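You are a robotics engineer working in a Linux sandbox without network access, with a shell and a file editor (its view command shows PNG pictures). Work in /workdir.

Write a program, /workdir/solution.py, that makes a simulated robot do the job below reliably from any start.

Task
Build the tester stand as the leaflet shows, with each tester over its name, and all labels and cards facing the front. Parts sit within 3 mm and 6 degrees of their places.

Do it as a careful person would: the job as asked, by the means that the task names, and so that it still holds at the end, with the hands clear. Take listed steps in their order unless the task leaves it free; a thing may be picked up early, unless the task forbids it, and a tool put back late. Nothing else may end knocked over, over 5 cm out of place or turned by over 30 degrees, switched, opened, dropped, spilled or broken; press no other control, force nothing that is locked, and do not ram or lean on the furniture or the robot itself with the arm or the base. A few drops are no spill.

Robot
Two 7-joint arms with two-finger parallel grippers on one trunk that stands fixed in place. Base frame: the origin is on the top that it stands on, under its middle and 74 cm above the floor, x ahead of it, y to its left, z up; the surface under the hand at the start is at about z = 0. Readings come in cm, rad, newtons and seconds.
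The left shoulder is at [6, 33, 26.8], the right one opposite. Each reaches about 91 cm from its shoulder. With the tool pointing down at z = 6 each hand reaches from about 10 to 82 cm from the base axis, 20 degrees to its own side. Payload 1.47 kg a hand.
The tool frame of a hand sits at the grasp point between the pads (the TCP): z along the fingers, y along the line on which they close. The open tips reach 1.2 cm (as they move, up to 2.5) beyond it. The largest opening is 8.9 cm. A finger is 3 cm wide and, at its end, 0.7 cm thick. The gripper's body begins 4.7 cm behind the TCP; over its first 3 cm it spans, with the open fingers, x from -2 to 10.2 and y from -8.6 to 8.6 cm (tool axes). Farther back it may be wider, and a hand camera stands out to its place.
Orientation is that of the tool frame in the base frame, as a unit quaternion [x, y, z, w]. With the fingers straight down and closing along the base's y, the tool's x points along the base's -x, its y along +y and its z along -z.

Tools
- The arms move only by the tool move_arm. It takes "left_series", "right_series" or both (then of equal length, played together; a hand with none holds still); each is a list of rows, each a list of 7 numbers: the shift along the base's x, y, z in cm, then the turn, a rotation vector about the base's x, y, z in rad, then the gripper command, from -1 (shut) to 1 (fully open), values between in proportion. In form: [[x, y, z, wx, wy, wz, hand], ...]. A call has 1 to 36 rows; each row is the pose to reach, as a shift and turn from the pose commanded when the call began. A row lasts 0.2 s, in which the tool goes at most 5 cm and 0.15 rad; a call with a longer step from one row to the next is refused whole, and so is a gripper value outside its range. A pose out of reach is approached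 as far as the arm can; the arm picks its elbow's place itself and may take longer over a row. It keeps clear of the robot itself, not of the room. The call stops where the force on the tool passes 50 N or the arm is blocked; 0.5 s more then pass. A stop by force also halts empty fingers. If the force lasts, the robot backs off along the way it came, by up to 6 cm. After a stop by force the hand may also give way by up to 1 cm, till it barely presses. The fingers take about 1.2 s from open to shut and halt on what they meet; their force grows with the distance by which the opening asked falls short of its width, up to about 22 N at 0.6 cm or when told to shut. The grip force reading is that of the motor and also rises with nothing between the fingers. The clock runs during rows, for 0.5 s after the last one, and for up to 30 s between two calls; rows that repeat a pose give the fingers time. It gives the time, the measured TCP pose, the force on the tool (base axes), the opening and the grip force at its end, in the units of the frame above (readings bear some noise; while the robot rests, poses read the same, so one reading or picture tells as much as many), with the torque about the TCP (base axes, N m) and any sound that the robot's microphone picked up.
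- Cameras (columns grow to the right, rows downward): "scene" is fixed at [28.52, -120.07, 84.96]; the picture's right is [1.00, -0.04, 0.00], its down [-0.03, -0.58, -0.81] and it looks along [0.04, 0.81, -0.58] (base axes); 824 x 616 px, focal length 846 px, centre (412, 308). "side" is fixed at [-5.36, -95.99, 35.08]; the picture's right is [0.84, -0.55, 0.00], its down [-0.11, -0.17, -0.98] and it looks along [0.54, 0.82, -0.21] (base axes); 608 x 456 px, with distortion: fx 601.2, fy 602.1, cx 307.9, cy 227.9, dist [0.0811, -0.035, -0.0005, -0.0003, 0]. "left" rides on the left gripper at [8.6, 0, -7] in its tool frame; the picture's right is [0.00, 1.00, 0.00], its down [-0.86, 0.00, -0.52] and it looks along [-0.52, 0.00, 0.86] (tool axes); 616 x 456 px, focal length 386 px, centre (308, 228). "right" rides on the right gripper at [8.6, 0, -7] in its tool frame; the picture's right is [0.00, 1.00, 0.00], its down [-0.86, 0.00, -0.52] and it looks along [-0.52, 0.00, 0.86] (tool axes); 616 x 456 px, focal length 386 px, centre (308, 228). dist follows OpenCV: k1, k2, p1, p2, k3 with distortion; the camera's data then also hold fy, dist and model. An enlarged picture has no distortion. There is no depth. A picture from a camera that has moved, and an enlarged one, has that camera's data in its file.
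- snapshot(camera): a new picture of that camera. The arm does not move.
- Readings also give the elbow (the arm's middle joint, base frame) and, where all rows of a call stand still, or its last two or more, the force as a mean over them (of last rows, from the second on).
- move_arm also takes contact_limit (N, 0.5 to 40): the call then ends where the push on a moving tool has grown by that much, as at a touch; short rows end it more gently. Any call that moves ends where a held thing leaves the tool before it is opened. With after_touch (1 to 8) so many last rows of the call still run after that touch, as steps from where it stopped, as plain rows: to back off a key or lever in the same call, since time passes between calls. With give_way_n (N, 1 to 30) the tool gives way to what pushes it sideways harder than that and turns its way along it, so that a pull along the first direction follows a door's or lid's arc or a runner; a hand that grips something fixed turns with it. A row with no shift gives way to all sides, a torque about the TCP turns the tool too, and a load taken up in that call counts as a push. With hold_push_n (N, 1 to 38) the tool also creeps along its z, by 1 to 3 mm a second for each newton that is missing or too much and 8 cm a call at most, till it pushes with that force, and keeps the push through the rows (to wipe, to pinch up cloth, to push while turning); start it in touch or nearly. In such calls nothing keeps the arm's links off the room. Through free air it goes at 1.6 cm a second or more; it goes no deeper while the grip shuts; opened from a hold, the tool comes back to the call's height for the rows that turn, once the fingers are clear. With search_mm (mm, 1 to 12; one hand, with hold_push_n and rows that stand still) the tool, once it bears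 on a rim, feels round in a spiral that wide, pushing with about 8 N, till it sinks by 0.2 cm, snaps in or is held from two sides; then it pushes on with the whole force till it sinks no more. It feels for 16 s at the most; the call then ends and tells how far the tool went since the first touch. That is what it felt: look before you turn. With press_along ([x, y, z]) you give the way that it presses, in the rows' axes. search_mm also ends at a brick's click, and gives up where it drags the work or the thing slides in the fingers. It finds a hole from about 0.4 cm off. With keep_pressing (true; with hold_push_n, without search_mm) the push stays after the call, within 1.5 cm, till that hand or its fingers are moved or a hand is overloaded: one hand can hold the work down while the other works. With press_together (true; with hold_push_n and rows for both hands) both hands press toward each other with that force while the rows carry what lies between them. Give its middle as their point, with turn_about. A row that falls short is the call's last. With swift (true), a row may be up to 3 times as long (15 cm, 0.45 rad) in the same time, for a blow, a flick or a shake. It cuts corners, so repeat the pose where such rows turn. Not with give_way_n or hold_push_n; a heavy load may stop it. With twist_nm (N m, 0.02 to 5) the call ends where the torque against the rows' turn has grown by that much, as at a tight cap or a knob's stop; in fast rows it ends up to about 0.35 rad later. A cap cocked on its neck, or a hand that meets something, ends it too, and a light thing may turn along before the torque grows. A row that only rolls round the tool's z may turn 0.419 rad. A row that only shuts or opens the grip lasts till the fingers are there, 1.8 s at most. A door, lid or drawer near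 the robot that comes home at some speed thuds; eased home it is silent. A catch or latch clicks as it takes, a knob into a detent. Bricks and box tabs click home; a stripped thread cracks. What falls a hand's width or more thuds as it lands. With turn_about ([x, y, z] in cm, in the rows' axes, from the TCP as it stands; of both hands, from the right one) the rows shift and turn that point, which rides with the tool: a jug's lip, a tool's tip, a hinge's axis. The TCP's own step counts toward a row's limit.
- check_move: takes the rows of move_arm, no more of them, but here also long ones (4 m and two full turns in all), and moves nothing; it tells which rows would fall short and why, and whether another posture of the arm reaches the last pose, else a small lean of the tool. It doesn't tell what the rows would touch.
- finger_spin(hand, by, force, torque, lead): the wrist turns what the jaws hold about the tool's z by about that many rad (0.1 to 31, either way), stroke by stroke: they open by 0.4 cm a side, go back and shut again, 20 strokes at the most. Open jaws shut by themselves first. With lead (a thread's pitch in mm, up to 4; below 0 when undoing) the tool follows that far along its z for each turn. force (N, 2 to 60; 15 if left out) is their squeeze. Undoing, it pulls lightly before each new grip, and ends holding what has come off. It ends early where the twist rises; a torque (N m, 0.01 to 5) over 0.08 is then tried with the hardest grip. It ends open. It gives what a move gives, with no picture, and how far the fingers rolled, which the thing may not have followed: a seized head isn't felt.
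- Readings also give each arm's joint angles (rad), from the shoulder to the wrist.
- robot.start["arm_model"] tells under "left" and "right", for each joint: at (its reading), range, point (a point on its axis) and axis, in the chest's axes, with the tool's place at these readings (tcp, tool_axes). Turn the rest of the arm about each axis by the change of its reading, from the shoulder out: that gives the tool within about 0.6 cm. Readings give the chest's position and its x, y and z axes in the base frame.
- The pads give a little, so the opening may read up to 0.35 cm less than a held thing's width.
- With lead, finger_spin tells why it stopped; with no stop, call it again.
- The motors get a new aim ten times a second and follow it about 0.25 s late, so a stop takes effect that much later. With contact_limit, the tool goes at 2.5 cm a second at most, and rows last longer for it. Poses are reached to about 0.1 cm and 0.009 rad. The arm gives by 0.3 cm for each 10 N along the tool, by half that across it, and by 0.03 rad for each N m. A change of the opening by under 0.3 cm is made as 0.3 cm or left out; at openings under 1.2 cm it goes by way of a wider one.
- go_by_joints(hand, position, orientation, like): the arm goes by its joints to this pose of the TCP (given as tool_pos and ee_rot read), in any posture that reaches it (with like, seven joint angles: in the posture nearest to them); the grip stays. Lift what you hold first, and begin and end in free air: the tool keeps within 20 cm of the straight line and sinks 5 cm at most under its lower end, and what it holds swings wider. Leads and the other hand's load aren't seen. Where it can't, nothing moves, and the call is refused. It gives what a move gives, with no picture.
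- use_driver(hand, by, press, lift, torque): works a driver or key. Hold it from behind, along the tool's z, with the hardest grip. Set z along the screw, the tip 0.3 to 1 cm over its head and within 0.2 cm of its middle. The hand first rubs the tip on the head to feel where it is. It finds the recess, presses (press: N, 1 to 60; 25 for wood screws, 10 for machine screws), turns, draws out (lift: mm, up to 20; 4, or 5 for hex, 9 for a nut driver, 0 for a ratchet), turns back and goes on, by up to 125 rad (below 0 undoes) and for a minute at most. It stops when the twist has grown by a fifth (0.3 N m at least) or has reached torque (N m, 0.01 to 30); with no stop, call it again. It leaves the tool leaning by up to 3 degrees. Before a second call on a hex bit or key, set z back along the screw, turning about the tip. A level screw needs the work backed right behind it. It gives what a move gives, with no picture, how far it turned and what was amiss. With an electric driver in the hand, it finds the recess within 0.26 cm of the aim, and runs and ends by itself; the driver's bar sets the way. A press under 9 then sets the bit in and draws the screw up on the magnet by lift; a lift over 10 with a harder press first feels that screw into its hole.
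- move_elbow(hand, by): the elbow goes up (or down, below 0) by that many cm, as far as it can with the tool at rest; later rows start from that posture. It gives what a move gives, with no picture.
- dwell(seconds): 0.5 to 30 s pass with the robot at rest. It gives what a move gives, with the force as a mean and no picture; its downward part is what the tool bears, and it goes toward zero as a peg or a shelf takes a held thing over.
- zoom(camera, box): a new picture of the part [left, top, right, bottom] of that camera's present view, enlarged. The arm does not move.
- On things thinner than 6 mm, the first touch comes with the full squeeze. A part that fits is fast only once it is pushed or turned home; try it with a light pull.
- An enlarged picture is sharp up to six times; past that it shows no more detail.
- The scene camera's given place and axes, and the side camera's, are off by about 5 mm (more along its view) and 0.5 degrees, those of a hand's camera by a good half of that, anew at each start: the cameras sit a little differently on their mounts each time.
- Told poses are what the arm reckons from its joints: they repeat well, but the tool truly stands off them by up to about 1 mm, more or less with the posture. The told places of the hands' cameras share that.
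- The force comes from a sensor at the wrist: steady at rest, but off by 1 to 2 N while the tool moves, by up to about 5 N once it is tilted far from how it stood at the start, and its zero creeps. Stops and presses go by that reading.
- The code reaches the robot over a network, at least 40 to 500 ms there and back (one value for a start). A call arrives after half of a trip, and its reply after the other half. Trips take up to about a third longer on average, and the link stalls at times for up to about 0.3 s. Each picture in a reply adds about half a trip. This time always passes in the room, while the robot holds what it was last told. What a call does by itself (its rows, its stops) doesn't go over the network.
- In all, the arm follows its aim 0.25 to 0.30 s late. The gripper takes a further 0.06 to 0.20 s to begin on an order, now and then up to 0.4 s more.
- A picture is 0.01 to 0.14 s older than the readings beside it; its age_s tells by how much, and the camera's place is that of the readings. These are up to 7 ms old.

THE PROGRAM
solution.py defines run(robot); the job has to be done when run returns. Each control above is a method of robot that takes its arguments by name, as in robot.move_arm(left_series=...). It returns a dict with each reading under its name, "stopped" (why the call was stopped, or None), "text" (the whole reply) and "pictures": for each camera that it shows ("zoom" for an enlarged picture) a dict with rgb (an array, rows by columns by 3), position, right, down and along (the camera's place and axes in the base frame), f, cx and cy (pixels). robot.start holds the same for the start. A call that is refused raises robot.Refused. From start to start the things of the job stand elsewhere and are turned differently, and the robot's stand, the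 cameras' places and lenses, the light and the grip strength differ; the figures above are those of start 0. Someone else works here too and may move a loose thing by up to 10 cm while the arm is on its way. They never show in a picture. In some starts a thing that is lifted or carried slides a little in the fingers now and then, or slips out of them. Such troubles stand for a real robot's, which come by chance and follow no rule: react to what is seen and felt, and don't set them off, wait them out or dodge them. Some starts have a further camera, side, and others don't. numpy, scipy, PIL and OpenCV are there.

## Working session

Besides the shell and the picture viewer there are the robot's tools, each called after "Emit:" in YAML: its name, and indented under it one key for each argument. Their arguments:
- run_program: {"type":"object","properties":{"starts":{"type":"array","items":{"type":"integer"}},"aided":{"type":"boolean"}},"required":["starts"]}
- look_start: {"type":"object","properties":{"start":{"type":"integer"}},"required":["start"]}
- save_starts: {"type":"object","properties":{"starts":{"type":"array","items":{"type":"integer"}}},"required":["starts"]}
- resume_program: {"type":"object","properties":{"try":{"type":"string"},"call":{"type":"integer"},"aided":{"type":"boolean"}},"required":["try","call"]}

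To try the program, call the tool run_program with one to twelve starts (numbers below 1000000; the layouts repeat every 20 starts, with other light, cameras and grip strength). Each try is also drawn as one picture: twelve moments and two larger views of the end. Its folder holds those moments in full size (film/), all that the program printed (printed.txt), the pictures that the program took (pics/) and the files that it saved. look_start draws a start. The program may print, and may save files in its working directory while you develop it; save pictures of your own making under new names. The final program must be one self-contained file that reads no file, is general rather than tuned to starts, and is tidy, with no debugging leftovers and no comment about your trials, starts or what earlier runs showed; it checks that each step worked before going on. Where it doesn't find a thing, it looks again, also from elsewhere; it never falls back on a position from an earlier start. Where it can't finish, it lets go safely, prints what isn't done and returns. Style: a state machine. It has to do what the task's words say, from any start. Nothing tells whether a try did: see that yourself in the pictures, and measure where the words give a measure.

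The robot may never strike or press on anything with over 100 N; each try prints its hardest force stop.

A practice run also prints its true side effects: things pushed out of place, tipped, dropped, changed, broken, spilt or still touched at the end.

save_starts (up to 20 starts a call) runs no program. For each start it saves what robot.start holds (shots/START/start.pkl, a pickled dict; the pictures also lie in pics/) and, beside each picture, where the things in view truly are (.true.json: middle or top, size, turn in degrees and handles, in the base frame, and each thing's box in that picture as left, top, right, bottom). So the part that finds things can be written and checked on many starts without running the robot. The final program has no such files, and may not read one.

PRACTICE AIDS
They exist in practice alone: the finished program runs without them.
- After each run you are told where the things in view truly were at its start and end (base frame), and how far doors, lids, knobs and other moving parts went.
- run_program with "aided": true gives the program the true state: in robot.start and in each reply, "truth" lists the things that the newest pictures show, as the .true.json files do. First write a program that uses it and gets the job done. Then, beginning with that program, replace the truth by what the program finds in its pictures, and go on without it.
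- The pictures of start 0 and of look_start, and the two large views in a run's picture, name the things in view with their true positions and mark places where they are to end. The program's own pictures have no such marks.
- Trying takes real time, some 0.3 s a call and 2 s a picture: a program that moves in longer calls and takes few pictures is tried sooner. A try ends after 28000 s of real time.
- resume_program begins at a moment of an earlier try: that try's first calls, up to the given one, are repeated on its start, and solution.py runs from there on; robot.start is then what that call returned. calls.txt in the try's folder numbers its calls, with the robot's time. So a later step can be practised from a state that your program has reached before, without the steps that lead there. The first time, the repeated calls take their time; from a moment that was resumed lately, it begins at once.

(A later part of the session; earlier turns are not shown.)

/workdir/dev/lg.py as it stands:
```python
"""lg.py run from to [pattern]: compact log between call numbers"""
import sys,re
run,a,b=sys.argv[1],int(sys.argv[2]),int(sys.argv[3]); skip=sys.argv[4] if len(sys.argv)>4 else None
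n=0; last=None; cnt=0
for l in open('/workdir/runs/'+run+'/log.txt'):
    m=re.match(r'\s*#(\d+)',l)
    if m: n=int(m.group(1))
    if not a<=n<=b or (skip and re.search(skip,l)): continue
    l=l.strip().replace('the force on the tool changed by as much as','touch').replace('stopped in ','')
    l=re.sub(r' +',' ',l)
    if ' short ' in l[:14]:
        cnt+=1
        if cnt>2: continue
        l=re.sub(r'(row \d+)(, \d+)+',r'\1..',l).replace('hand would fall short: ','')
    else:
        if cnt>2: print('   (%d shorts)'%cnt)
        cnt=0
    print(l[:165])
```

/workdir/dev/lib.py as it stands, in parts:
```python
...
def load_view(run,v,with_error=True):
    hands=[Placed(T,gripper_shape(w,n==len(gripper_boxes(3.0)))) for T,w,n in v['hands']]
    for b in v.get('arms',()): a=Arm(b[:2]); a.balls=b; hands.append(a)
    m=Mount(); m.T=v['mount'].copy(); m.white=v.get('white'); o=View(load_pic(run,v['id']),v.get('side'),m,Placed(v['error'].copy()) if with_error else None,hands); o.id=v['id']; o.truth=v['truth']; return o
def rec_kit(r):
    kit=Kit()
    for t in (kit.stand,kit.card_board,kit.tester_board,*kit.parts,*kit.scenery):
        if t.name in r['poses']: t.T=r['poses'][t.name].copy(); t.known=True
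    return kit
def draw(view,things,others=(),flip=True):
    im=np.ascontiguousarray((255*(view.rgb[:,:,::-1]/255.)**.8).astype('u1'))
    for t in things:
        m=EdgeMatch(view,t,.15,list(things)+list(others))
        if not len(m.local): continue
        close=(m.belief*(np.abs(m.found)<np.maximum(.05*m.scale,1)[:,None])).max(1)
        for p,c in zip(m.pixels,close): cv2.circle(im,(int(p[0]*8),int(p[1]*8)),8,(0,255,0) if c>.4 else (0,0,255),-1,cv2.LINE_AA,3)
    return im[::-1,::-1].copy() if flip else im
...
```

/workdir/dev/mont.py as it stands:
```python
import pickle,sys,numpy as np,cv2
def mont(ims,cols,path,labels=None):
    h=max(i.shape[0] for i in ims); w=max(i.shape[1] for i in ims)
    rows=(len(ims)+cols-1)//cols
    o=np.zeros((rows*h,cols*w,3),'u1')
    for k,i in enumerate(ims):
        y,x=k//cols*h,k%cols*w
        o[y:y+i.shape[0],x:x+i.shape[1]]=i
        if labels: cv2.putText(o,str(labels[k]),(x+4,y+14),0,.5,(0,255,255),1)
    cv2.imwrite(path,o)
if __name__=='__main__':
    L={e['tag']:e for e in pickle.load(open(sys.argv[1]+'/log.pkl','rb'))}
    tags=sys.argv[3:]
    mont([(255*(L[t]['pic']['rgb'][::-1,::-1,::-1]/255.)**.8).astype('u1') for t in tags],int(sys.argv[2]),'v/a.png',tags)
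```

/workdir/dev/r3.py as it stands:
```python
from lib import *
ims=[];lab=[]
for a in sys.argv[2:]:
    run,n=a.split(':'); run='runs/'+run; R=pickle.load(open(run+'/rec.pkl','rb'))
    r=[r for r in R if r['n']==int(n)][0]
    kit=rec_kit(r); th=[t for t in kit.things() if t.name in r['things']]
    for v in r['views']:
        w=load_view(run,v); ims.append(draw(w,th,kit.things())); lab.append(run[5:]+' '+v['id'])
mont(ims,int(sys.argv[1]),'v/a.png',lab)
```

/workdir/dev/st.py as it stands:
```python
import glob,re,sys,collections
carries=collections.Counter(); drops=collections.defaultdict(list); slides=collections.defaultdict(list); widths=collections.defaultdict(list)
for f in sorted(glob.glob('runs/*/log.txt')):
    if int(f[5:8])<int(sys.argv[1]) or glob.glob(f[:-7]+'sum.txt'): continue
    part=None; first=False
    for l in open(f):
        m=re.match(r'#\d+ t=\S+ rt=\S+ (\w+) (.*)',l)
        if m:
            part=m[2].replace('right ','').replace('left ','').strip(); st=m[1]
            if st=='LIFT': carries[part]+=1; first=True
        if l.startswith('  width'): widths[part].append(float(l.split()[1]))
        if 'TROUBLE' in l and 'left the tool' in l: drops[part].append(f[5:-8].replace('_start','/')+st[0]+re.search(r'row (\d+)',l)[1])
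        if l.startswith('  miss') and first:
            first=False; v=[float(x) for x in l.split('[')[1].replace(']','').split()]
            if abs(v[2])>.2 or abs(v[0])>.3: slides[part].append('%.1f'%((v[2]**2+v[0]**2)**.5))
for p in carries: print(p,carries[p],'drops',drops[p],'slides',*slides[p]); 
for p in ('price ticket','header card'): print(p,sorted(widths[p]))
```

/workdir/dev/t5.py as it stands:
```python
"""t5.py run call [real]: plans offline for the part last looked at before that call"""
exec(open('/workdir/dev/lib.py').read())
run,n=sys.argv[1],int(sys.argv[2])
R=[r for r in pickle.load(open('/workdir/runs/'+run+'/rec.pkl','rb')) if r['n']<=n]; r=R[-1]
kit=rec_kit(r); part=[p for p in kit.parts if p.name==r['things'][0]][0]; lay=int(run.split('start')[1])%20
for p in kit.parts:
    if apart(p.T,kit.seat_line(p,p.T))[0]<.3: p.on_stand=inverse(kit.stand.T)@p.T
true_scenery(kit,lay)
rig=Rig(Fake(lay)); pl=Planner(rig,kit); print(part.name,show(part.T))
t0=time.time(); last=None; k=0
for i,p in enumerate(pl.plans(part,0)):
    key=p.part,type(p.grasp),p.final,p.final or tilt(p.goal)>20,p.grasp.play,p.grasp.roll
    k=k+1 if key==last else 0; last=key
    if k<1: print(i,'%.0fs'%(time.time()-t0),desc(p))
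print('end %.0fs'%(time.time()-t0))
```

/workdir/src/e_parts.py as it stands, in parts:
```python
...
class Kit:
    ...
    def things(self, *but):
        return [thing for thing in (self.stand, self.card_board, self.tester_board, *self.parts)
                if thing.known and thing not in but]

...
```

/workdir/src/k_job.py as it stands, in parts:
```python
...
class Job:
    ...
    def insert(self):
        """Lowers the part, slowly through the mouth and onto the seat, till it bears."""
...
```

```bash
cd /workdir && python3 dev/lg.py 039_start11 1060 1123 "short|ink" | cut -c1-165 | head -60
```

```text
#1063 measure_load price ticket left -> True [18.92 -4.56 2.84] y-76.4 t1.3 err [-0.04 0.22 -0.16] dyaw -0.4 sup [0.87, 0.92, 0.89, 0.92, 0.48, 0.69]
#1063 measure_load stand left -> True [23.25 -3.49 0.06] y-76.5 t0.2 err [-0.14 0.11 0.06] dyaw -0.5 sup [0.77, 0.91, 0.76, 0.88, 0.85, 0.98]
miss 0.039 held-nominal [ 0.03 0.06 0.09 -0.77 -0.11 0.41]
#1066 t=1575 rt=983 INSERT price ticket
#1067 move_arm left [19.78, -7.7, 7.16] F [-0.5, 1.5, -0.1] w 0.2
left 0.65
#1067 t=1578 rt=984 RELEASE price ticket
#1069 move_arm left [19.79, -7.74, 15.21] F [-0.8, 1.3, 0.0] w 1.2
#1069 t=1583 rt=986 VERIFY price ticket
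#1076 measure_seated price ticket -> True [18.95 -4.44 1.28] y-76.9 t0.3 err [-0.06 0.16 0.08] dyaw 0.1 sup [0.96, 0.99, 0.97, 0.98]
#1076 measure_seated stand -> False [23.25 -3.49 0.06] y-76.5 t0.2 err [-0.14 0.11 0.06] dyaw -0.5 sup [0.88, 0.98, 0.7, 0.93]
on stand [-0.08 -0.01 0.01 0.5 -0.06 -0.36]
#1076 t=1586 rt=988 CHOOSE price ticket
#1076 t=1586 rt=988 REVIEW
#1082 track stand right -> True [23.43 -3.7 0.01] y-76.9 t0.1 err [ 0.03 -0.1 0.01] dyaw -0.9 sup [0.73]
#1109 measure_seated right post -> True [ 29.7 -11.66 0.33] y-77.4 t0.5 err [ 0.12 -0.12 -0.07] dyaw -1.4 sup 0.85
#1109 measure_seated left post -> True [25.44 6.13 0.06] y-74.4 t0.6 err [ 0.18 -0.03 -0.34] dyaw 1.6 sup 0.79
#1109 measure_seated header card -> True [27.62 -2.75 2.33] y-77.1 t0.4 err [ 0.17 -0.06 -0.07] dyaw -0.1 sup 0.71
#1109 measure_seated plinth -> True [23.22 -3.74 1.56] y104.3 t1.1 err [ 0.04 -0.12 -0.04] dyaw -179.7 sup 0.82
#1109 measure_seated night lotion -> True [23.32 -3.67 3.3 ] y-77.4 t0.2 err [0.02 0.02 0. ] dyaw -1.4 sup 0.82
#1109 measure_seated foot talc -> True [ 24.94 -10.74 0.89] y-77.1 t0.3 err [ 0.06 -0.05 0.02] dyaw -1.1 sup 0.92
#1109 measure_seated hand lotion -> True [21.66 3.24 0.91] y-78.4 t0.8 err [ 0.09 -0.06 0.07] dyaw -2.4 sup 0.76
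#1109 measure_seated price ticket -> True [19.14 -4.61 1.29] y-76.6 t2.3 err [ 0.07 -0.04 0.09] dyaw 0.4 sup 0.87
#1109 measure_seated stand -> False [23.43 -3.7 0.01] y-76.9 t0.1 err [ 0.03 -0.1 0.01] dyaw -0.9 sup 0.8
#1109 t=1618 rt=1013 CHOOSE
#1109 t=1618 rt=1013 LOCATE left post
#1112 track left post left -> True [24.82 6.26 -0.02] y-78.7 t2.1 err [-0.29 0.05 -0.42] dyaw -2.7 sup [0.92]
#1112 t=1633 rt=1017 MAKE_PLAN left post
TROUBLE no hand can take the left post
#1118 t=1644 rt=1032 RECOVER left post
#1118 t=1644 rt=1032 CHOOSE left post
#1118 t=1644 rt=1032 LOCATE left post
#1121 track left post left -> True [24.7 6.25 -0.17] y-78.7 t3.1 err [-0.34 0.04 -0.58] dyaw -2.7 sup [0.93]
#1121 t=1660 rt=1036 MAKE_PLAN left post
TROUBLE no hand can take the left post
#1123 t=1664 rt=1050 RECOVER left post
*** GIVE UP left post [25.3, 6.2, 5.4] yaw -76.0 tilt 0
END cpu 312 rss 503 MB
```

```bash
cd /workdir && python3 dev/lg.py 039_start13 650 1200 "short|move_arm" | cut -c1-165 | head -60
```

```text
#653 t=907 rt=527 RECOVER price ticket
#655 t=912 rt=529 ASSESS price ticket
#668 search basket -> True [37.02 4.05 -0.05] y-90.0 t0.6 sup 0.91 cpu 2
#682 search leaflet -> True [ 39.98 -39.61 0.08] y-91.4 t0.3 sup 0.97 cpu 2
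#746 search price ticket -> True [20.73 25.11 4.61] y91.9 t178.0 err [ 0.12 0.25 -0.79] dyaw -177.1 ttilt 16 sup 0.62 cpu 21
#767 measure_seated right post -> True [30.34 -6.74 0.35] y-92.7 t0.1 err [-0.06 0.05 -0.05] dyaw 0.3 sup 0.86
#767 measure_seated left post -> True [30.95 11.59 0.43] y87.9 t0.3 err [-0.06 0.07 0.03] dyaw -0.1 sup 0.83
#767 measure_seated header card -> True [30.64 2.37 2.38] y-91.7 t0.2 err [-0.05 0.14 -0.02] dyaw 0.3 sup 0.84
#767 measure_seated plinth -> True [26.28 2.56 1.59] y-91.7 t0.3 err [-0.03 0.15 -0.01] dyaw 0.3 sup 0.91
#767 measure_seated night lotion -> True [26.39 2.54 3.32] y-92.0 t0.4 err [-0.05 0.12 0.02] dyaw 2.0 sup 0.92
#767 measure_seated foot talc -> True [26.01 -4.66 0.9 ] y-91.9 t0.5 err [-0.07 0.11 0.03] dyaw 0.1 sup 0.89
#767 measure_seated hand lotion -> True [26.5 9.75 0.97] y-92.3 t0.4 err [-0.07 0.14 0.13] dyaw -0.3 sup 0.95
#767 measure_seated stand -> False [26.43 2.56 -0.01] y-91.9 t0.2 err [-0.07 0.15 -0.01] dyaw 0.1 sup 0.88
#767 t=1058 rt=623 CHOOSE price ticket
#767 t=1058 rt=623 LOCATE price ticket
#770 track price ticket left -> True [20.75 25.11 4.59] y92.7 t179.4 err [ 0.14 0.3 -0.81] dyaw -176.3 ttilt 16 sup [0.92]
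#781 inspect price ticket -> None [20.74 25.27 4.57] y92.6 t178.5 err [ 0.13 0.43 -0.83] dyaw -176.4 ttilt 16 sup [0.74, 0.71, 0.93]
TROUBLE it is not clear how the price ticket lies
#781 t=1089 rt=633 RECOVER price ticket
#781 t=1089 rt=633 CHOOSE price ticket
#781 t=1089 rt=633 LOCATE price ticket
#802 search price ticket -> False [20.74 25.27 4.57] y92.6 t178.5 err [ 0.13 0.43 -0.83] dyaw -176.4 ttilt 16 sup 0.48 cpu 9
#819 search price ticket -> False [20.74 25.27 4.57] y92.6 t178.5 err [ 0.13 0.43 -0.83] dyaw -176.4 ttilt 16 sup 0.60 cpu 9
#843 search price ticket -> False [20.74 25.27 4.57] y92.6 t178.5 err [ 0.13 0.43 -0.83] dyaw -176.4 ttilt 16 sup 0.47 cpu 10
#858 search price ticket -> False [20.74 25.27 4.57] y92.6 t178.5 err [ 0.13 0.43 -0.83] dyaw -176.4 ttilt 16 sup 0.30 cpu 7
TROUBLE the price ticket is not to be seen
#858 t=1246 rt=724 RECOVER price ticket
#858 t=1246 rt=724 CHOOSE price ticket
#858 t=1246 rt=724 LOCATE price ticket
#879 search price ticket -> False [20.74 25.27 4.57] y92.6 t178.5 err [ 0.13 0.43 -0.83] dyaw -176.4 ttilt 16 sup 0.61 cpu 9
#898 search price ticket -> False [20.74 25.27 4.57] y92.6 t178.5 err [ 0.13 0.43 -0.83] dyaw -176.4 ttilt 16 sup 0.44 cpu 9
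#923 search price ticket -> False [20.74 25.27 4.57] y92.6 t178.5 err [ 0.13 0.43 -0.83] dyaw -176.4 ttilt 16 sup 0.38 cpu 9
#935 STRAYED card board err [-0.11 -0.06 -0.13] dyaw -0.3 [0.0, 0.23, 0.0]
#935 search card board -> False [26.4 26.74 -0.13] y-91.3 t0.1 err [-0.11 -0.06 -0.13] dyaw -0.3 sup 0.07 cpu 1
#938 search price ticket -> True [22.35 2.51 2.44] y-95.1 t0.1 err [ 1.75 -22.29 0.84] dyaw -4.1 ttilt 16 sup 0.69 cpu 1
#944 track price ticket left -> True [22.79 2.1 2.16] y-97.9 t5.3 err [ 2.17 -22.53 0.55] dyaw -6.9 ttilt 16 sup [0.75]
#944 ink price ticket 0.004
#944 t=1424 rt=813 MAKE_PLAN price ticket
TROUBLE no hand can take the price ticket
#946 t=1428 rt=816 RECOVER price ticket
#946 t=1428 rt=816 CHOOSE price ticket
#946 t=1428 rt=816 LOCATE price ticket
#949 track price ticket left -> False [22.76 2.45 5.95] y82.1 t174.7 err [ 2.17 -22.53 0.55] dyaw 173.1 ttilt 16 sup [0.15]
#964 search price ticket -> False [22.76 2.45 5.95] y82.1 t174.7 err [ 2.17 -22.53 0.55] dyaw 173.1 ttilt 16 sup 0.33 cpu 10
#988 search price ticket -> False [22.76 2.45 5.95] y82.1 t174.7 err [ 2.17 -22.53 0.55] dyaw 173.1 ttilt 16 sup 0.19 cpu 11
#1009 search price ticket -> False [22.76 2.45 5.95] y82.1 t174.7 err [ 2.17 -22.53 0.55] dyaw 173.1 ttilt 16 sup 0.29 cpu 10
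#1029 search price ticket -> False [22.76 2.45 5.95] y82.1 t174.7 err [ 2.17 -22.53 0.55] dyaw 173.1 ttilt 16 sup 0.34 cpu 8
TROUBLE the price ticket is not to be seen
#1029 t=1588 rt=912 RECOVER price ticket
#1029 t=1588 rt=912 CHOOSE price ticket
#1029 t=1588 rt=912 LOCATE price ticket
#1049 search price ticket -> False [22.76 2.45 5.95] y82.1 t174.7 err [ 2.17 -22.53 0.55] dyaw 173.1 ttilt 16 sup 0.22 cpu 8
#1067 search price ticket -> False [22.76 2.45 5.95] y82.1 t174.7 err [ 2.17 -22.53 0.55] dyaw 173.1 ttilt 16 sup 0.25 cpu 9
#1092 search price ticket -> False [22.76 2.45 5.95] y82.1 t174.7 err [ 2.17 -22.53 0.55] dyaw 173.1 ttilt 16 sup 0.24 cpu 9
#1104 STRAYED card board err [-0.11 -0.06 -0.13] dyaw -0.3 [0.0, 0.29, 0.0]
#1104 search card board -> False [26.4 26.74 -0.13] y-91.3 t0.1 err [-0.11 -0.06 -0.13] dyaw -0.3 sup 0.11 cpu 1
#1107 search price ticket -> False [22.76 2.45 5.95] y82.1 t174.7 err [ 2.17 -22.53 0.55] dyaw 173.1 ttilt 16 sup 0.30 cpu 8
TROUBLE the price ticket is not to be seen
#1107 t=1753 rt=999 RECOVER price ticket
#1107 t=1753 rt=999 CHOOSE price ticket
```

```bash
cd /workdir && export OMP_NUM_THREADS=1 OPENBLAS_NUM_THREADS=1; cat > /tmp/x.py <<'EOF'
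import sys; sys.path.insert(0,'/workdir/dev')
from lib import *
run='/workdir/runs/039_start11'; R=pickle.load(open(run+'/rec.pkl','rb'))
r=[r for r in R if r['n']==1109][0]; kit=rec_kit(r); ims=[];lab=[]
for i in (0,2,9,11):
    w=load_view(run,r['views'][i]); ims.append(draw(w,[kit.posts[1]],kit.things())); lab.append(w.id)
mont(ims,2,'/workdir/v/a.png',lab)
EOF
python3 /tmp/x.py
```

```text
(no output)
```

View /workdir/v/a.png

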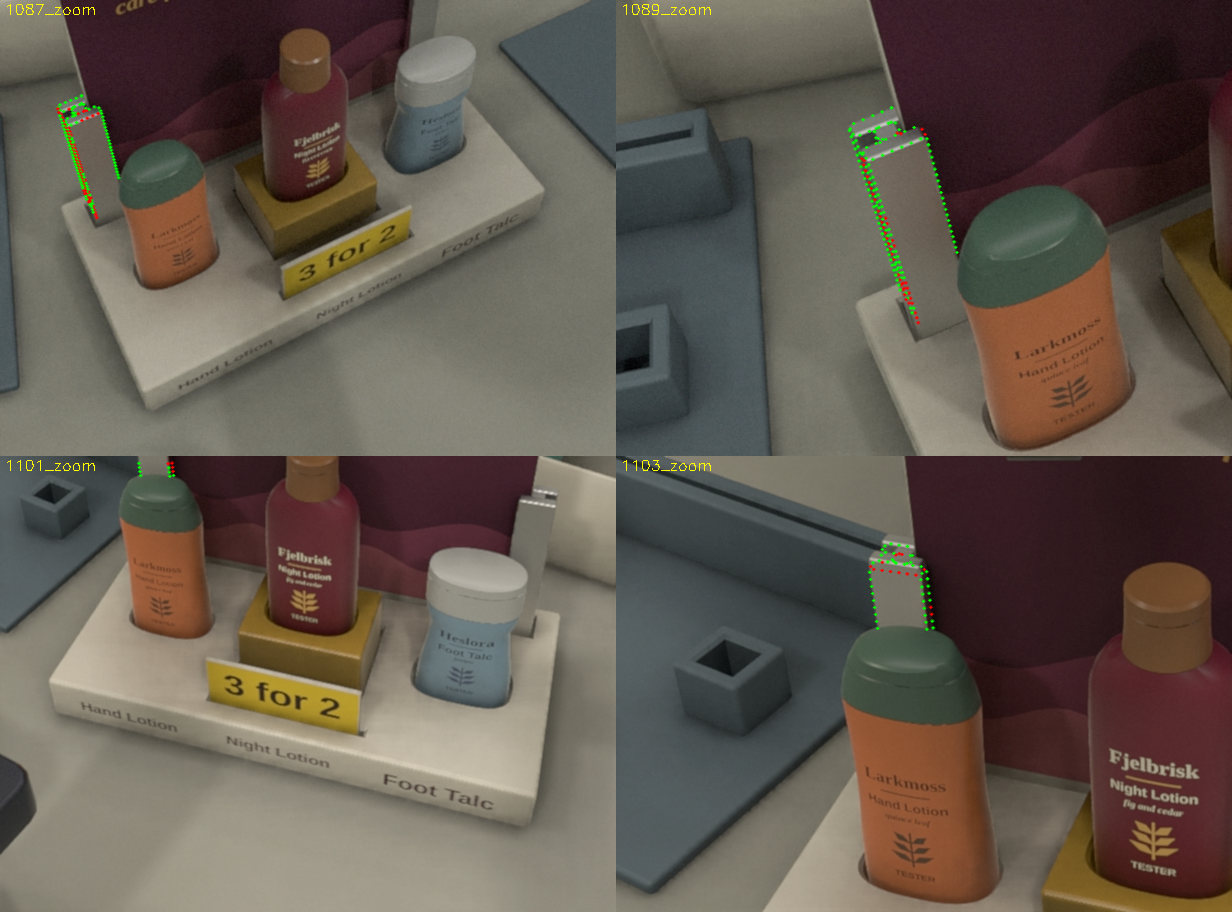

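```bash
cd /workdir && export OMP_NUM_THREADS=1 OPENBLAS_NUM_THREADS=1; python3 dev/r3.py 3 039_start13:781 039_start13:770 039_start13:944; python3 dev/lg.py 039_start7 642 1009 "short|move_arm|measure_seated" | cut -c1-150 | head -40
```

```text
#642 t=1094 rt=596 RECOVER price ticket
#644 t=1101 rt=599 ASSESS price ticket
#657 search basket -> True [37.05 4.14 0.01] y-89.9 t0.7 sup 0.93 cpu 2
#671 search leaflet -> True [ 44.82 -40.3 -0.1 ] y-78.5 t0.8 sup 0.97 cpu 2
#708 t=1220 rt=663 RECOVER price ticket
#708 t=1220 rt=663 CHOOSE price ticket
#708 t=1220 rt=663 LOCATE price ticket
#741 search price ticket -> False [21.03 1.41 2.34] y-80.0 t47.2 err [-0. -0.05 -0.07] dyaw -0.0 ttilt 49 sup 0.48 cpu 12
#758 search price ticket -> False [21.03 1.41 2.34] y-80.0 t47.2 err [-0. -0.05 -0.07] dyaw -0.0 ttilt 49 sup 0.54 cpu 10
#783 search price ticket -> True [21.6 1.5 2.07] y-75.9 t14.6 err [-0.32 -0.17 0.21] dyaw 4.1 ttilt 49 sup 0.46 cpu 2
#789 track price ticket left -> False [21.6 1.5 2.07] y-75.9 t14.6 err [-0.32 -0.17 0.21] dyaw 4.1 ttilt 49 sup [0.21]
#794 track price ticket right -> False [21.6 1.5 2.07] y-75.9 t14.6 err [-0.32 -0.17 0.21] dyaw 4.1 ttilt 49 sup [0.31]
TROUBLE the price ticket is not seen from its face
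#794 t=1411 rt=752 RECOVER price ticket
#794 t=1411 rt=752 CHOOSE price ticket
#794 t=1411 rt=752 LOCATE price ticket
#834 search price ticket -> False [21.6 1.5 2.07] y-75.9 t14.6 err [-0.32 -0.17 0.21] dyaw 4.1 ttilt 49 sup 0.30 cpu 14
#853 search price ticket -> False [21.6 1.5 2.07] y-75.9 t14.6 err [-0.32 -0.17 0.21] dyaw 4.1 ttilt 49 sup 0.35 cpu 10
#889 t=1607 rt=857 RECOVER price ticket
#889 t=1607 rt=857 CHOOSE price ticket
#889 t=1607 rt=857 LOCATE price ticket
#922 search price ticket -> False [20.94 1.37 2.33] y-79.7 t48.2 err [-0.06 -0.07 -0.11] dyaw 0.3 ttilt 49 sup 0.44 cpu 13
#937 search price ticket -> False [20.94 1.37 2.33] y-79.7 t48.2 err [-0.06 -0.07 -0.11] dyaw 0.3 ttilt 49 sup 0.59 cpu 10
#973 search price ticket -> True [23.78 1.86 4.88] y99.8 t131.5 err [-0.02 -0.09 -0.08] dyaw 179.8 ttilt 49 sup 0.93 cpu 16
#985 inspect price ticket -> None [23.84 1.94 4.72] y100.0 t131.2 err [ 0.03 -0.02 -0.24] dyaw -180.0 ttilt 49 sup [0.99, 0.94, 1.0]
#988 track price ticket left -> True [23.88 1.98 4.85] y99.6 t131.4 err [ 0.08 0.02 -0.11] dyaw 179.6 ttilt 49 sup [1.0]
#988 ink price ticket 0.003
#988 t=1808 rt=961 MAKE_PLAN price ticket
TROUBLE no hand can take the price ticket
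#991 t=1814 rt=964 RECOVER price ticket
#991 t=1814 rt=964 CHOOSE price ticket
#991 t=1814 rt=964 LOCATE price ticket
#994 track price ticket left -> True [21.08 1.46 2.25] y-79.8 t46.3 err [ 0.03 -0. -0.14] dyaw 0.2 ttilt 49 sup [0.98]
#1003 inspect price ticket -> None [21. 1.44 2.22] y-79.9 t49.1 err [ 0.01 -0.01 -0.24] dyaw 0.1 ttilt 49 sup [0.99, 1.0, 1.0]
#1006 track price ticket left -> True [21.11 1.46 2.35] y-80.4 t47.9 err [ 0.1 0.01 -0.07] dyaw -0.4 ttilt 49 sup [1.0]
#1006 ink price ticket 0.128
#1006 t=1837 rt=973 MAKE_PLAN price ticket
TROUBLE no hand can take the price ticket
#1009 t=1844 rt=976 RECOVER price ticket
*** GIVE UP price ticket [22.4, 1.7, 3.7] yaw -80.0 tilt 49
```

View /workdir/v/a.png

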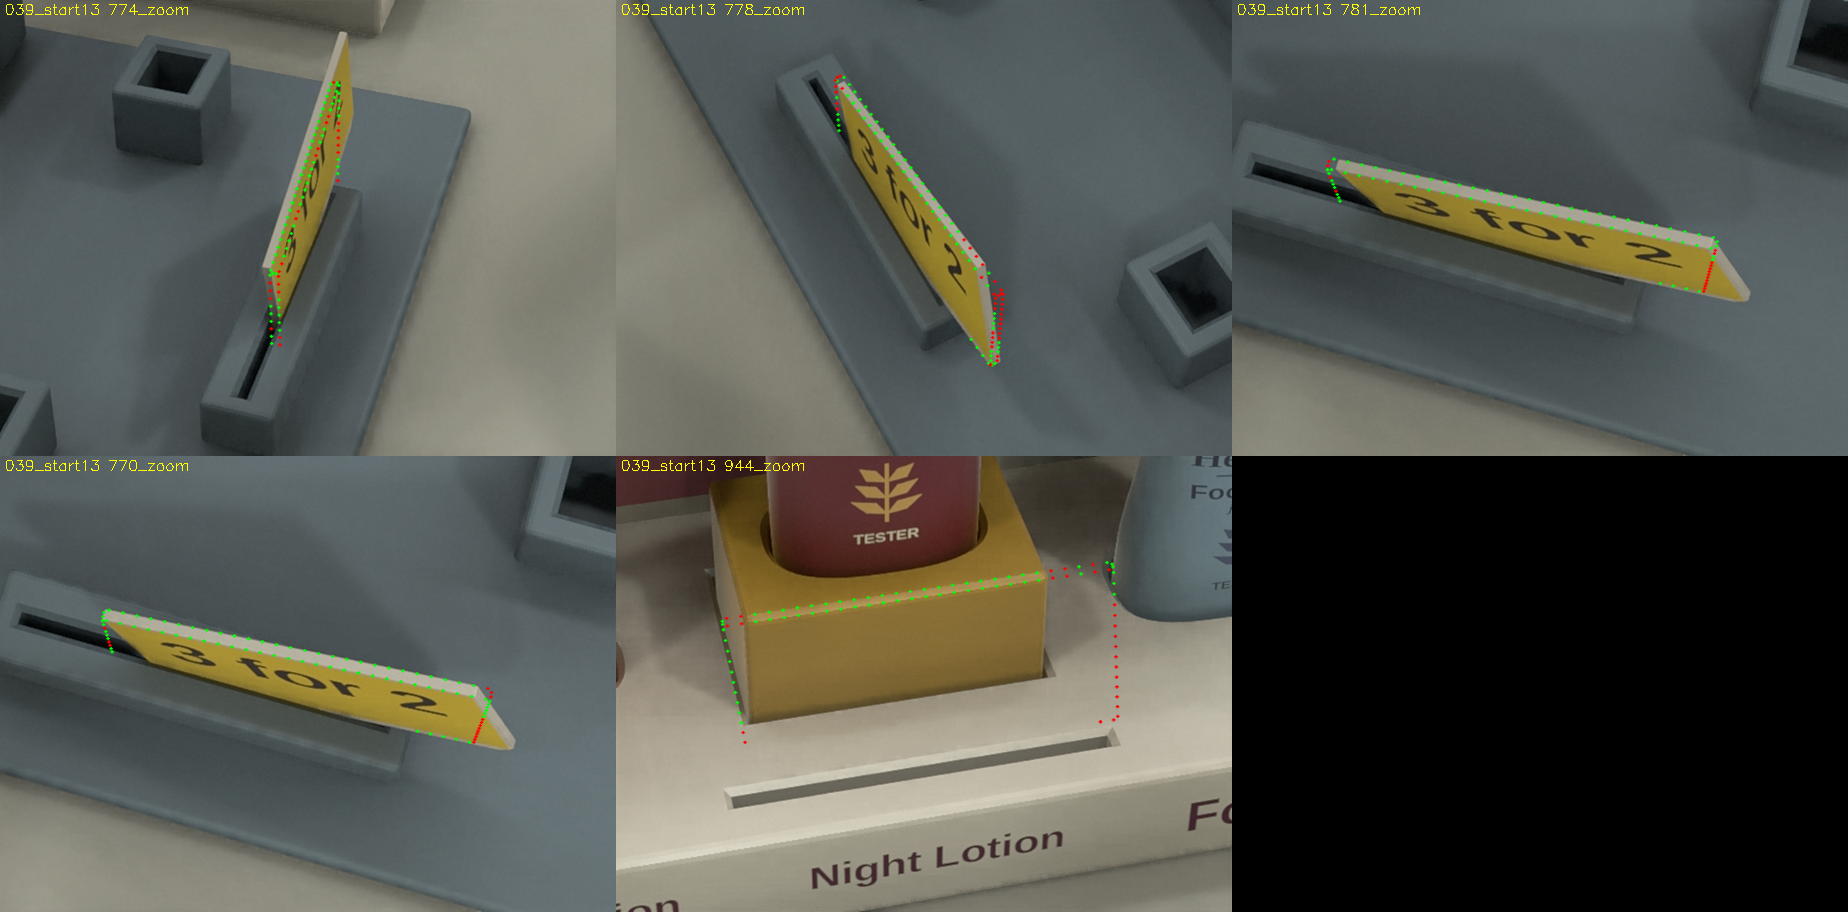

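```bash
cd /workdir && python3 dev/lg.py 039_start7 700 710 | cut -c1-220; grep -E "^(70[2-8]|88[4-9]) " runs/039_start7/arm.txt | cut -c1-200; python3 dev/st.py 11 | head -12; grep -c "fell short" runs/03[3-9]*/printed.txt | grep -v ":0"
```

```text
#708 t=1220 rt=663 RECOVER price ticket
#708 t=1220 rt=663 CHOOSE price ticket
#708 t=1220 rt=663 LOCATE price ticket
702 move_arm right [4.45, -9.43, 23.27] yaw 30 q [  84  -67   32  164    1   68 -110] elbow [0.6, -57.71, 42.51] easy -70
705 move_arm right [5.33, -8.73, 23.38] yaw 30 q [  82  -65   30  164   -1   66 -111] elbow [0.01, -57.0, 43.4] easy -73
708 move_arm right [8.21, -0.94, 27.38] yaw 7 q [  63  -37   27  140    1   70 -102] elbow [-2.3, -44.1, 53.1] easy -75
886 move_arm right [4.35, -9.15, 24.8] yaw 30 q [  81  -67   32  161    2   69 -112] elbow [-0.69, -57.41, 42.58] easy -70
889 move_arm right [8.09, -1.03, 27.6] yaw 7 q [  60  -38   29  140    3   71 -104] elbow [-3.49, -44.19, 52.72] easy -74
post 80 drops ['014/2C6', '018/6C6', '024/6C10'] slides 0.3 0.3 0.3 0.3 0.3 0.2 0.3 0.2
header card 57 drops ['025/33C4'] slides 0.5 2.4 0.2
plinth 33 drops ['017/6C6', '023/33C12'] slides 0.6
night lotion 34 drops [] slides 0.5
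foot talc 30 drops [] slides
hand lotion 52 drops ['023/33C13', '029/17C14'] slides
price ticket 37 drops ['025/6L7', '036/129L6', '036/131C17'] slides 0.4 0.4 0.2 0.4 0.3 0.3
price ticket [0.18, 0.18, 0.19, 0.19, 0.19, 0.19, 0.19, 0.19, 0.19, 0.19, 0.19, 0.2, 0.2, 0.2, 0.2, 0.2, 0.2, 0.2, 0.2, 0.2, 0.2, 0.2, 0.2, 0.2, 0.2, 0.2, 0.2, 0.2, 0.21, 0.21, 0.21, 0.21, 0.21, 0.21, 0.21, 0.21, 0.21]
header card [0.26, 0.27, 0.27, 0.27, 0.27, 0.27, 0.27, 0.27, 0.27, 0.27, 0.27, 0.27, 0.27, 0.27, 0.27, 0.27, 0.27, 0.27, 0.27, 0.27, 0.27, 0.28, 0.28, 0.28, 0.28, 0.28, 0.28, 0.28, 0.28, 0.28, 0.28, 0.29, 0.29, 0.29, 0.29, 0.29, 0.29, 0.29, 0.29, 0.29, 0.29, 0.29, 0.3, 0.3, 0.3, 0.32, 0.32, 0.32, 0.32, 0.32, 0.32, 0.32, 0.32, 0.32, 0.33, 0.33, 0.33]
runs/039_start7/printed.txt:2
```

```bash
cd /workdir && python3 dev/lg.py 039_start4 930 1079 "move_arm|measure_seated" | cut -c1-190 | head -40; python3 dev/lg.py 039_start2 770 789 "move_arm|measure_seated" | cut -c1-190 | head -20; cat dev/t9.py
```

```text
#930 search price ticket -> False [18.13 -3.78 2.6 ] y-79.1 t4.2 err [ 5.76 -11.22 2.6 ] dyaw 5.9 sup 0.29 cpu 8
#940 short right row 2 (row 2: the arm would meet the other arm; short by 3.1 cm and 0.07 rad; no clear posture reaches the last pose from
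#941 short right row 4 (row 4: the arm would meet the other arm; short by 5.2 cm and 0.0 rad; no clear posture reaches the last pose from
   (3 shorts)
#948 search price ticket -> True [18.65 -3.54 2.46] y-78.2 t0.2 err [ 6.15 -11.05 2.46] dyaw 6.8 sup 0.64 cpu 3
#952 track price ticket right -> False [18.65 -3.54 2.46] y-78.2 t0.2 err [ 6.15 -11.05 2.46] dyaw 6.8 sup [0.51]
#953 short right row 1.. (row 1: the arm would meet the robot's body; short by 5.0 cm and 0.157 rad; another posture of the arm reache
#958 short left row 3 (row 3: the arm would meet the other arm; short by 1.7 cm and 0.017 rad; no clear posture reaches the last pose from
   (3 shorts)
#962 track price ticket left -> True [18.53 -3.49 2.49] y-78.1 t0.5 err [ 6.04 -10.99 2.49] dyaw 6.9 sup [0.79]
#962 ink price ticket 0.007
#962 t=1322 rt=766 MAKE_PLAN price ticket
TROUBLE no hand can take the price ticket
#964 t=1327 rt=769 RECOVER price ticket
#964 t=1327 rt=769 CHOOSE price ticket
#964 t=1327 rt=769 LOCATE price ticket
#967 track price ticket right -> False [18.56 -3.49 6.29] y101.9 t179.5 err [ 6.04 -10.99 2.49] dyaw -173.1 sup [0.28]
#977 short right row 2 (row 2: the arm would meet the other arm; short by 2.3 cm and 0.052 rad; no clear posture reaches the last pose fro
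#978 short right row 4 (row 4: the arm would meet the other arm; short by 5.7 cm and 0.0 rad; no clear posture reaches the last pose from
   (3 shorts)
#986 search price ticket -> False [18.56 -3.49 6.29] y101.9 t179.5 err [ 6.04 -10.99 2.49] dyaw -173.1 sup 0.33 cpu 9
#996 short right row 2 (row 2: the arm would meet the other arm; short by 3.5 cm and 0.087 rad; no clear posture reaches the last pose fro
#997 short right row 4 (row 4: the arm would meet the other arm; short by 5.8 cm and 0.0 rad; no clear posture reaches the last pose from
#1003 search price ticket -> False [18.56 -3.49 6.29] y101.9 t179.5 err [ 6.04 -10.99 2.49] dyaw -173.1 sup 0.43 cpu 10
#1022 search price ticket -> False [18.56 -3.49 6.29] y101.9 t179.5 err [ 6.04 -10.99 2.49] dyaw -173.1 sup 0.35 cpu 10
#1037 search price ticket -> False [18.56 -3.49 6.29] y101.9 t179.5 err [ 6.04 -10.99 2.49] dyaw -173.1 sup 0.19 cpu 9
TROUBLE the price ticket is not to be seen
#1037 t=1464 rt=857 RECOVER price ticket
#1037 t=1464 rt=857 CHOOSE price ticket
#1037 t=1464 rt=857 LOCATE price ticket
#1055 short left row 2.. (row 2: the arm would meet the robot's body; short by 4.6 cm and 0.035 rad; another posture of the arm reaches
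#1058 search price ticket -> True [18.57 -3.48 2.39] y-78.2 t0.1 err [ 6.07 -10.98 2.39] dyaw 6.8 sup 0.55 cpu 3
#1063 short right row 2.. (row 2: the arm would meet the robot's body; short by 0.4 cm and 0.017 rad; another posture of the arm reaches t
#1067 track price ticket right -> False [18.57 -3.48 2.39] y-78.2 t0.1 err [ 6.07 -10.98 2.39] dyaw 6.8 sup [0.34]
#1068 short right row 1.. (row 1: the arm would meet the robot's body; short by 5.1 cm and 0.175 rad; another posture of the arm reache
#1073 short left row 3 (row 3: the arm would meet the other arm; short by 1.7 cm and 0.017 rad; no clear posture reaches the last pose from
   (3 shorts)
#1077 track price ticket left -> True [18.65 -3.44 2.41] y-78.1 t0.0 err [ 6.15 -10.95 2.41] dyaw 6.9 sup [0.75]
#1077 ink price ticket 0.007
#1077 t=1547 rt=886 MAKE_PLAN price ticket
#772 track price ticket left -> True [27.48 11.52 -0.01] y-93.1 t0.3 err [ 0.17 0.02 -0.01] dyaw -0.1 sup [1.0]
#777 track price ticket left -> True [27.51 11.49 -0.01] y-93.1 t0.3 err [ 0.2 -0.01 -0.01] dyaw -0.1 sup [0.9]
#777 ink price ticket 0.15
#777 t=1230 rt=661 MAKE_PLAN price ticket
TROUBLE no hand can take the price ticket
#780 t=1236 rt=667 RECOVER price ticket
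#780 t=1236 rt=667 CHOOSE price ticket
#780 t=1236 rt=667 LOCATE price ticket
#783 track price ticket left -> True [27.47 11.5 -0.01] y-93.1 t0.3 err [ 0.16 0. -0.01] dyaw -0.1 sup [1.0]
#786 track price ticket left -> True [27.53 11.46 -0.01] y-93.1 t0.3 err [ 0.22 -0.04 -0.01] dyaw -0.1 sup [0.9]
#786 ink price ticket 0.148
#786 t=1247 rt=671 MAKE_PLAN price ticket
TROUBLE no hand can take the price ticket
#789 t=1253 rt=677 RECOVER price ticket
*** GIVE UP price ticket [27.3, 11.5, 1.9] yaw -93.0 tilt 0
END cpu 127 rss 412 MB
exec(open('/workdir/dev/t5.py').read().split('t0=time')[0])
w=Ways(pl,part,2); t0=time.time()
print('endings',len(w.endings),[(round(g.tool[2,3],1),round(hand_yaw(s@g.tool)),round(180-tilt(s@g.tool)),c.round(1).tolist()) for g,s,c in w.endings[:6]],'%.0fs'%(time.time()-t0))
print('standing',len(w.standing_stops),[show(s[0].start) for s in w.standing_stops[:6]],'%.0fs'%(time.time()-t0))
print('lying',len(w.lying_stops),'%.0fs'%(time.time()-t0))
for s in w.lying_stops[:4]: print('  ',show(s[0].start),desc(s[0]))
tk=w.takes(part.T,w.holds); print('takes',len(tk))
print('relay',len(w.relaying(part.T,w.holds,w.lying_stops)))
```

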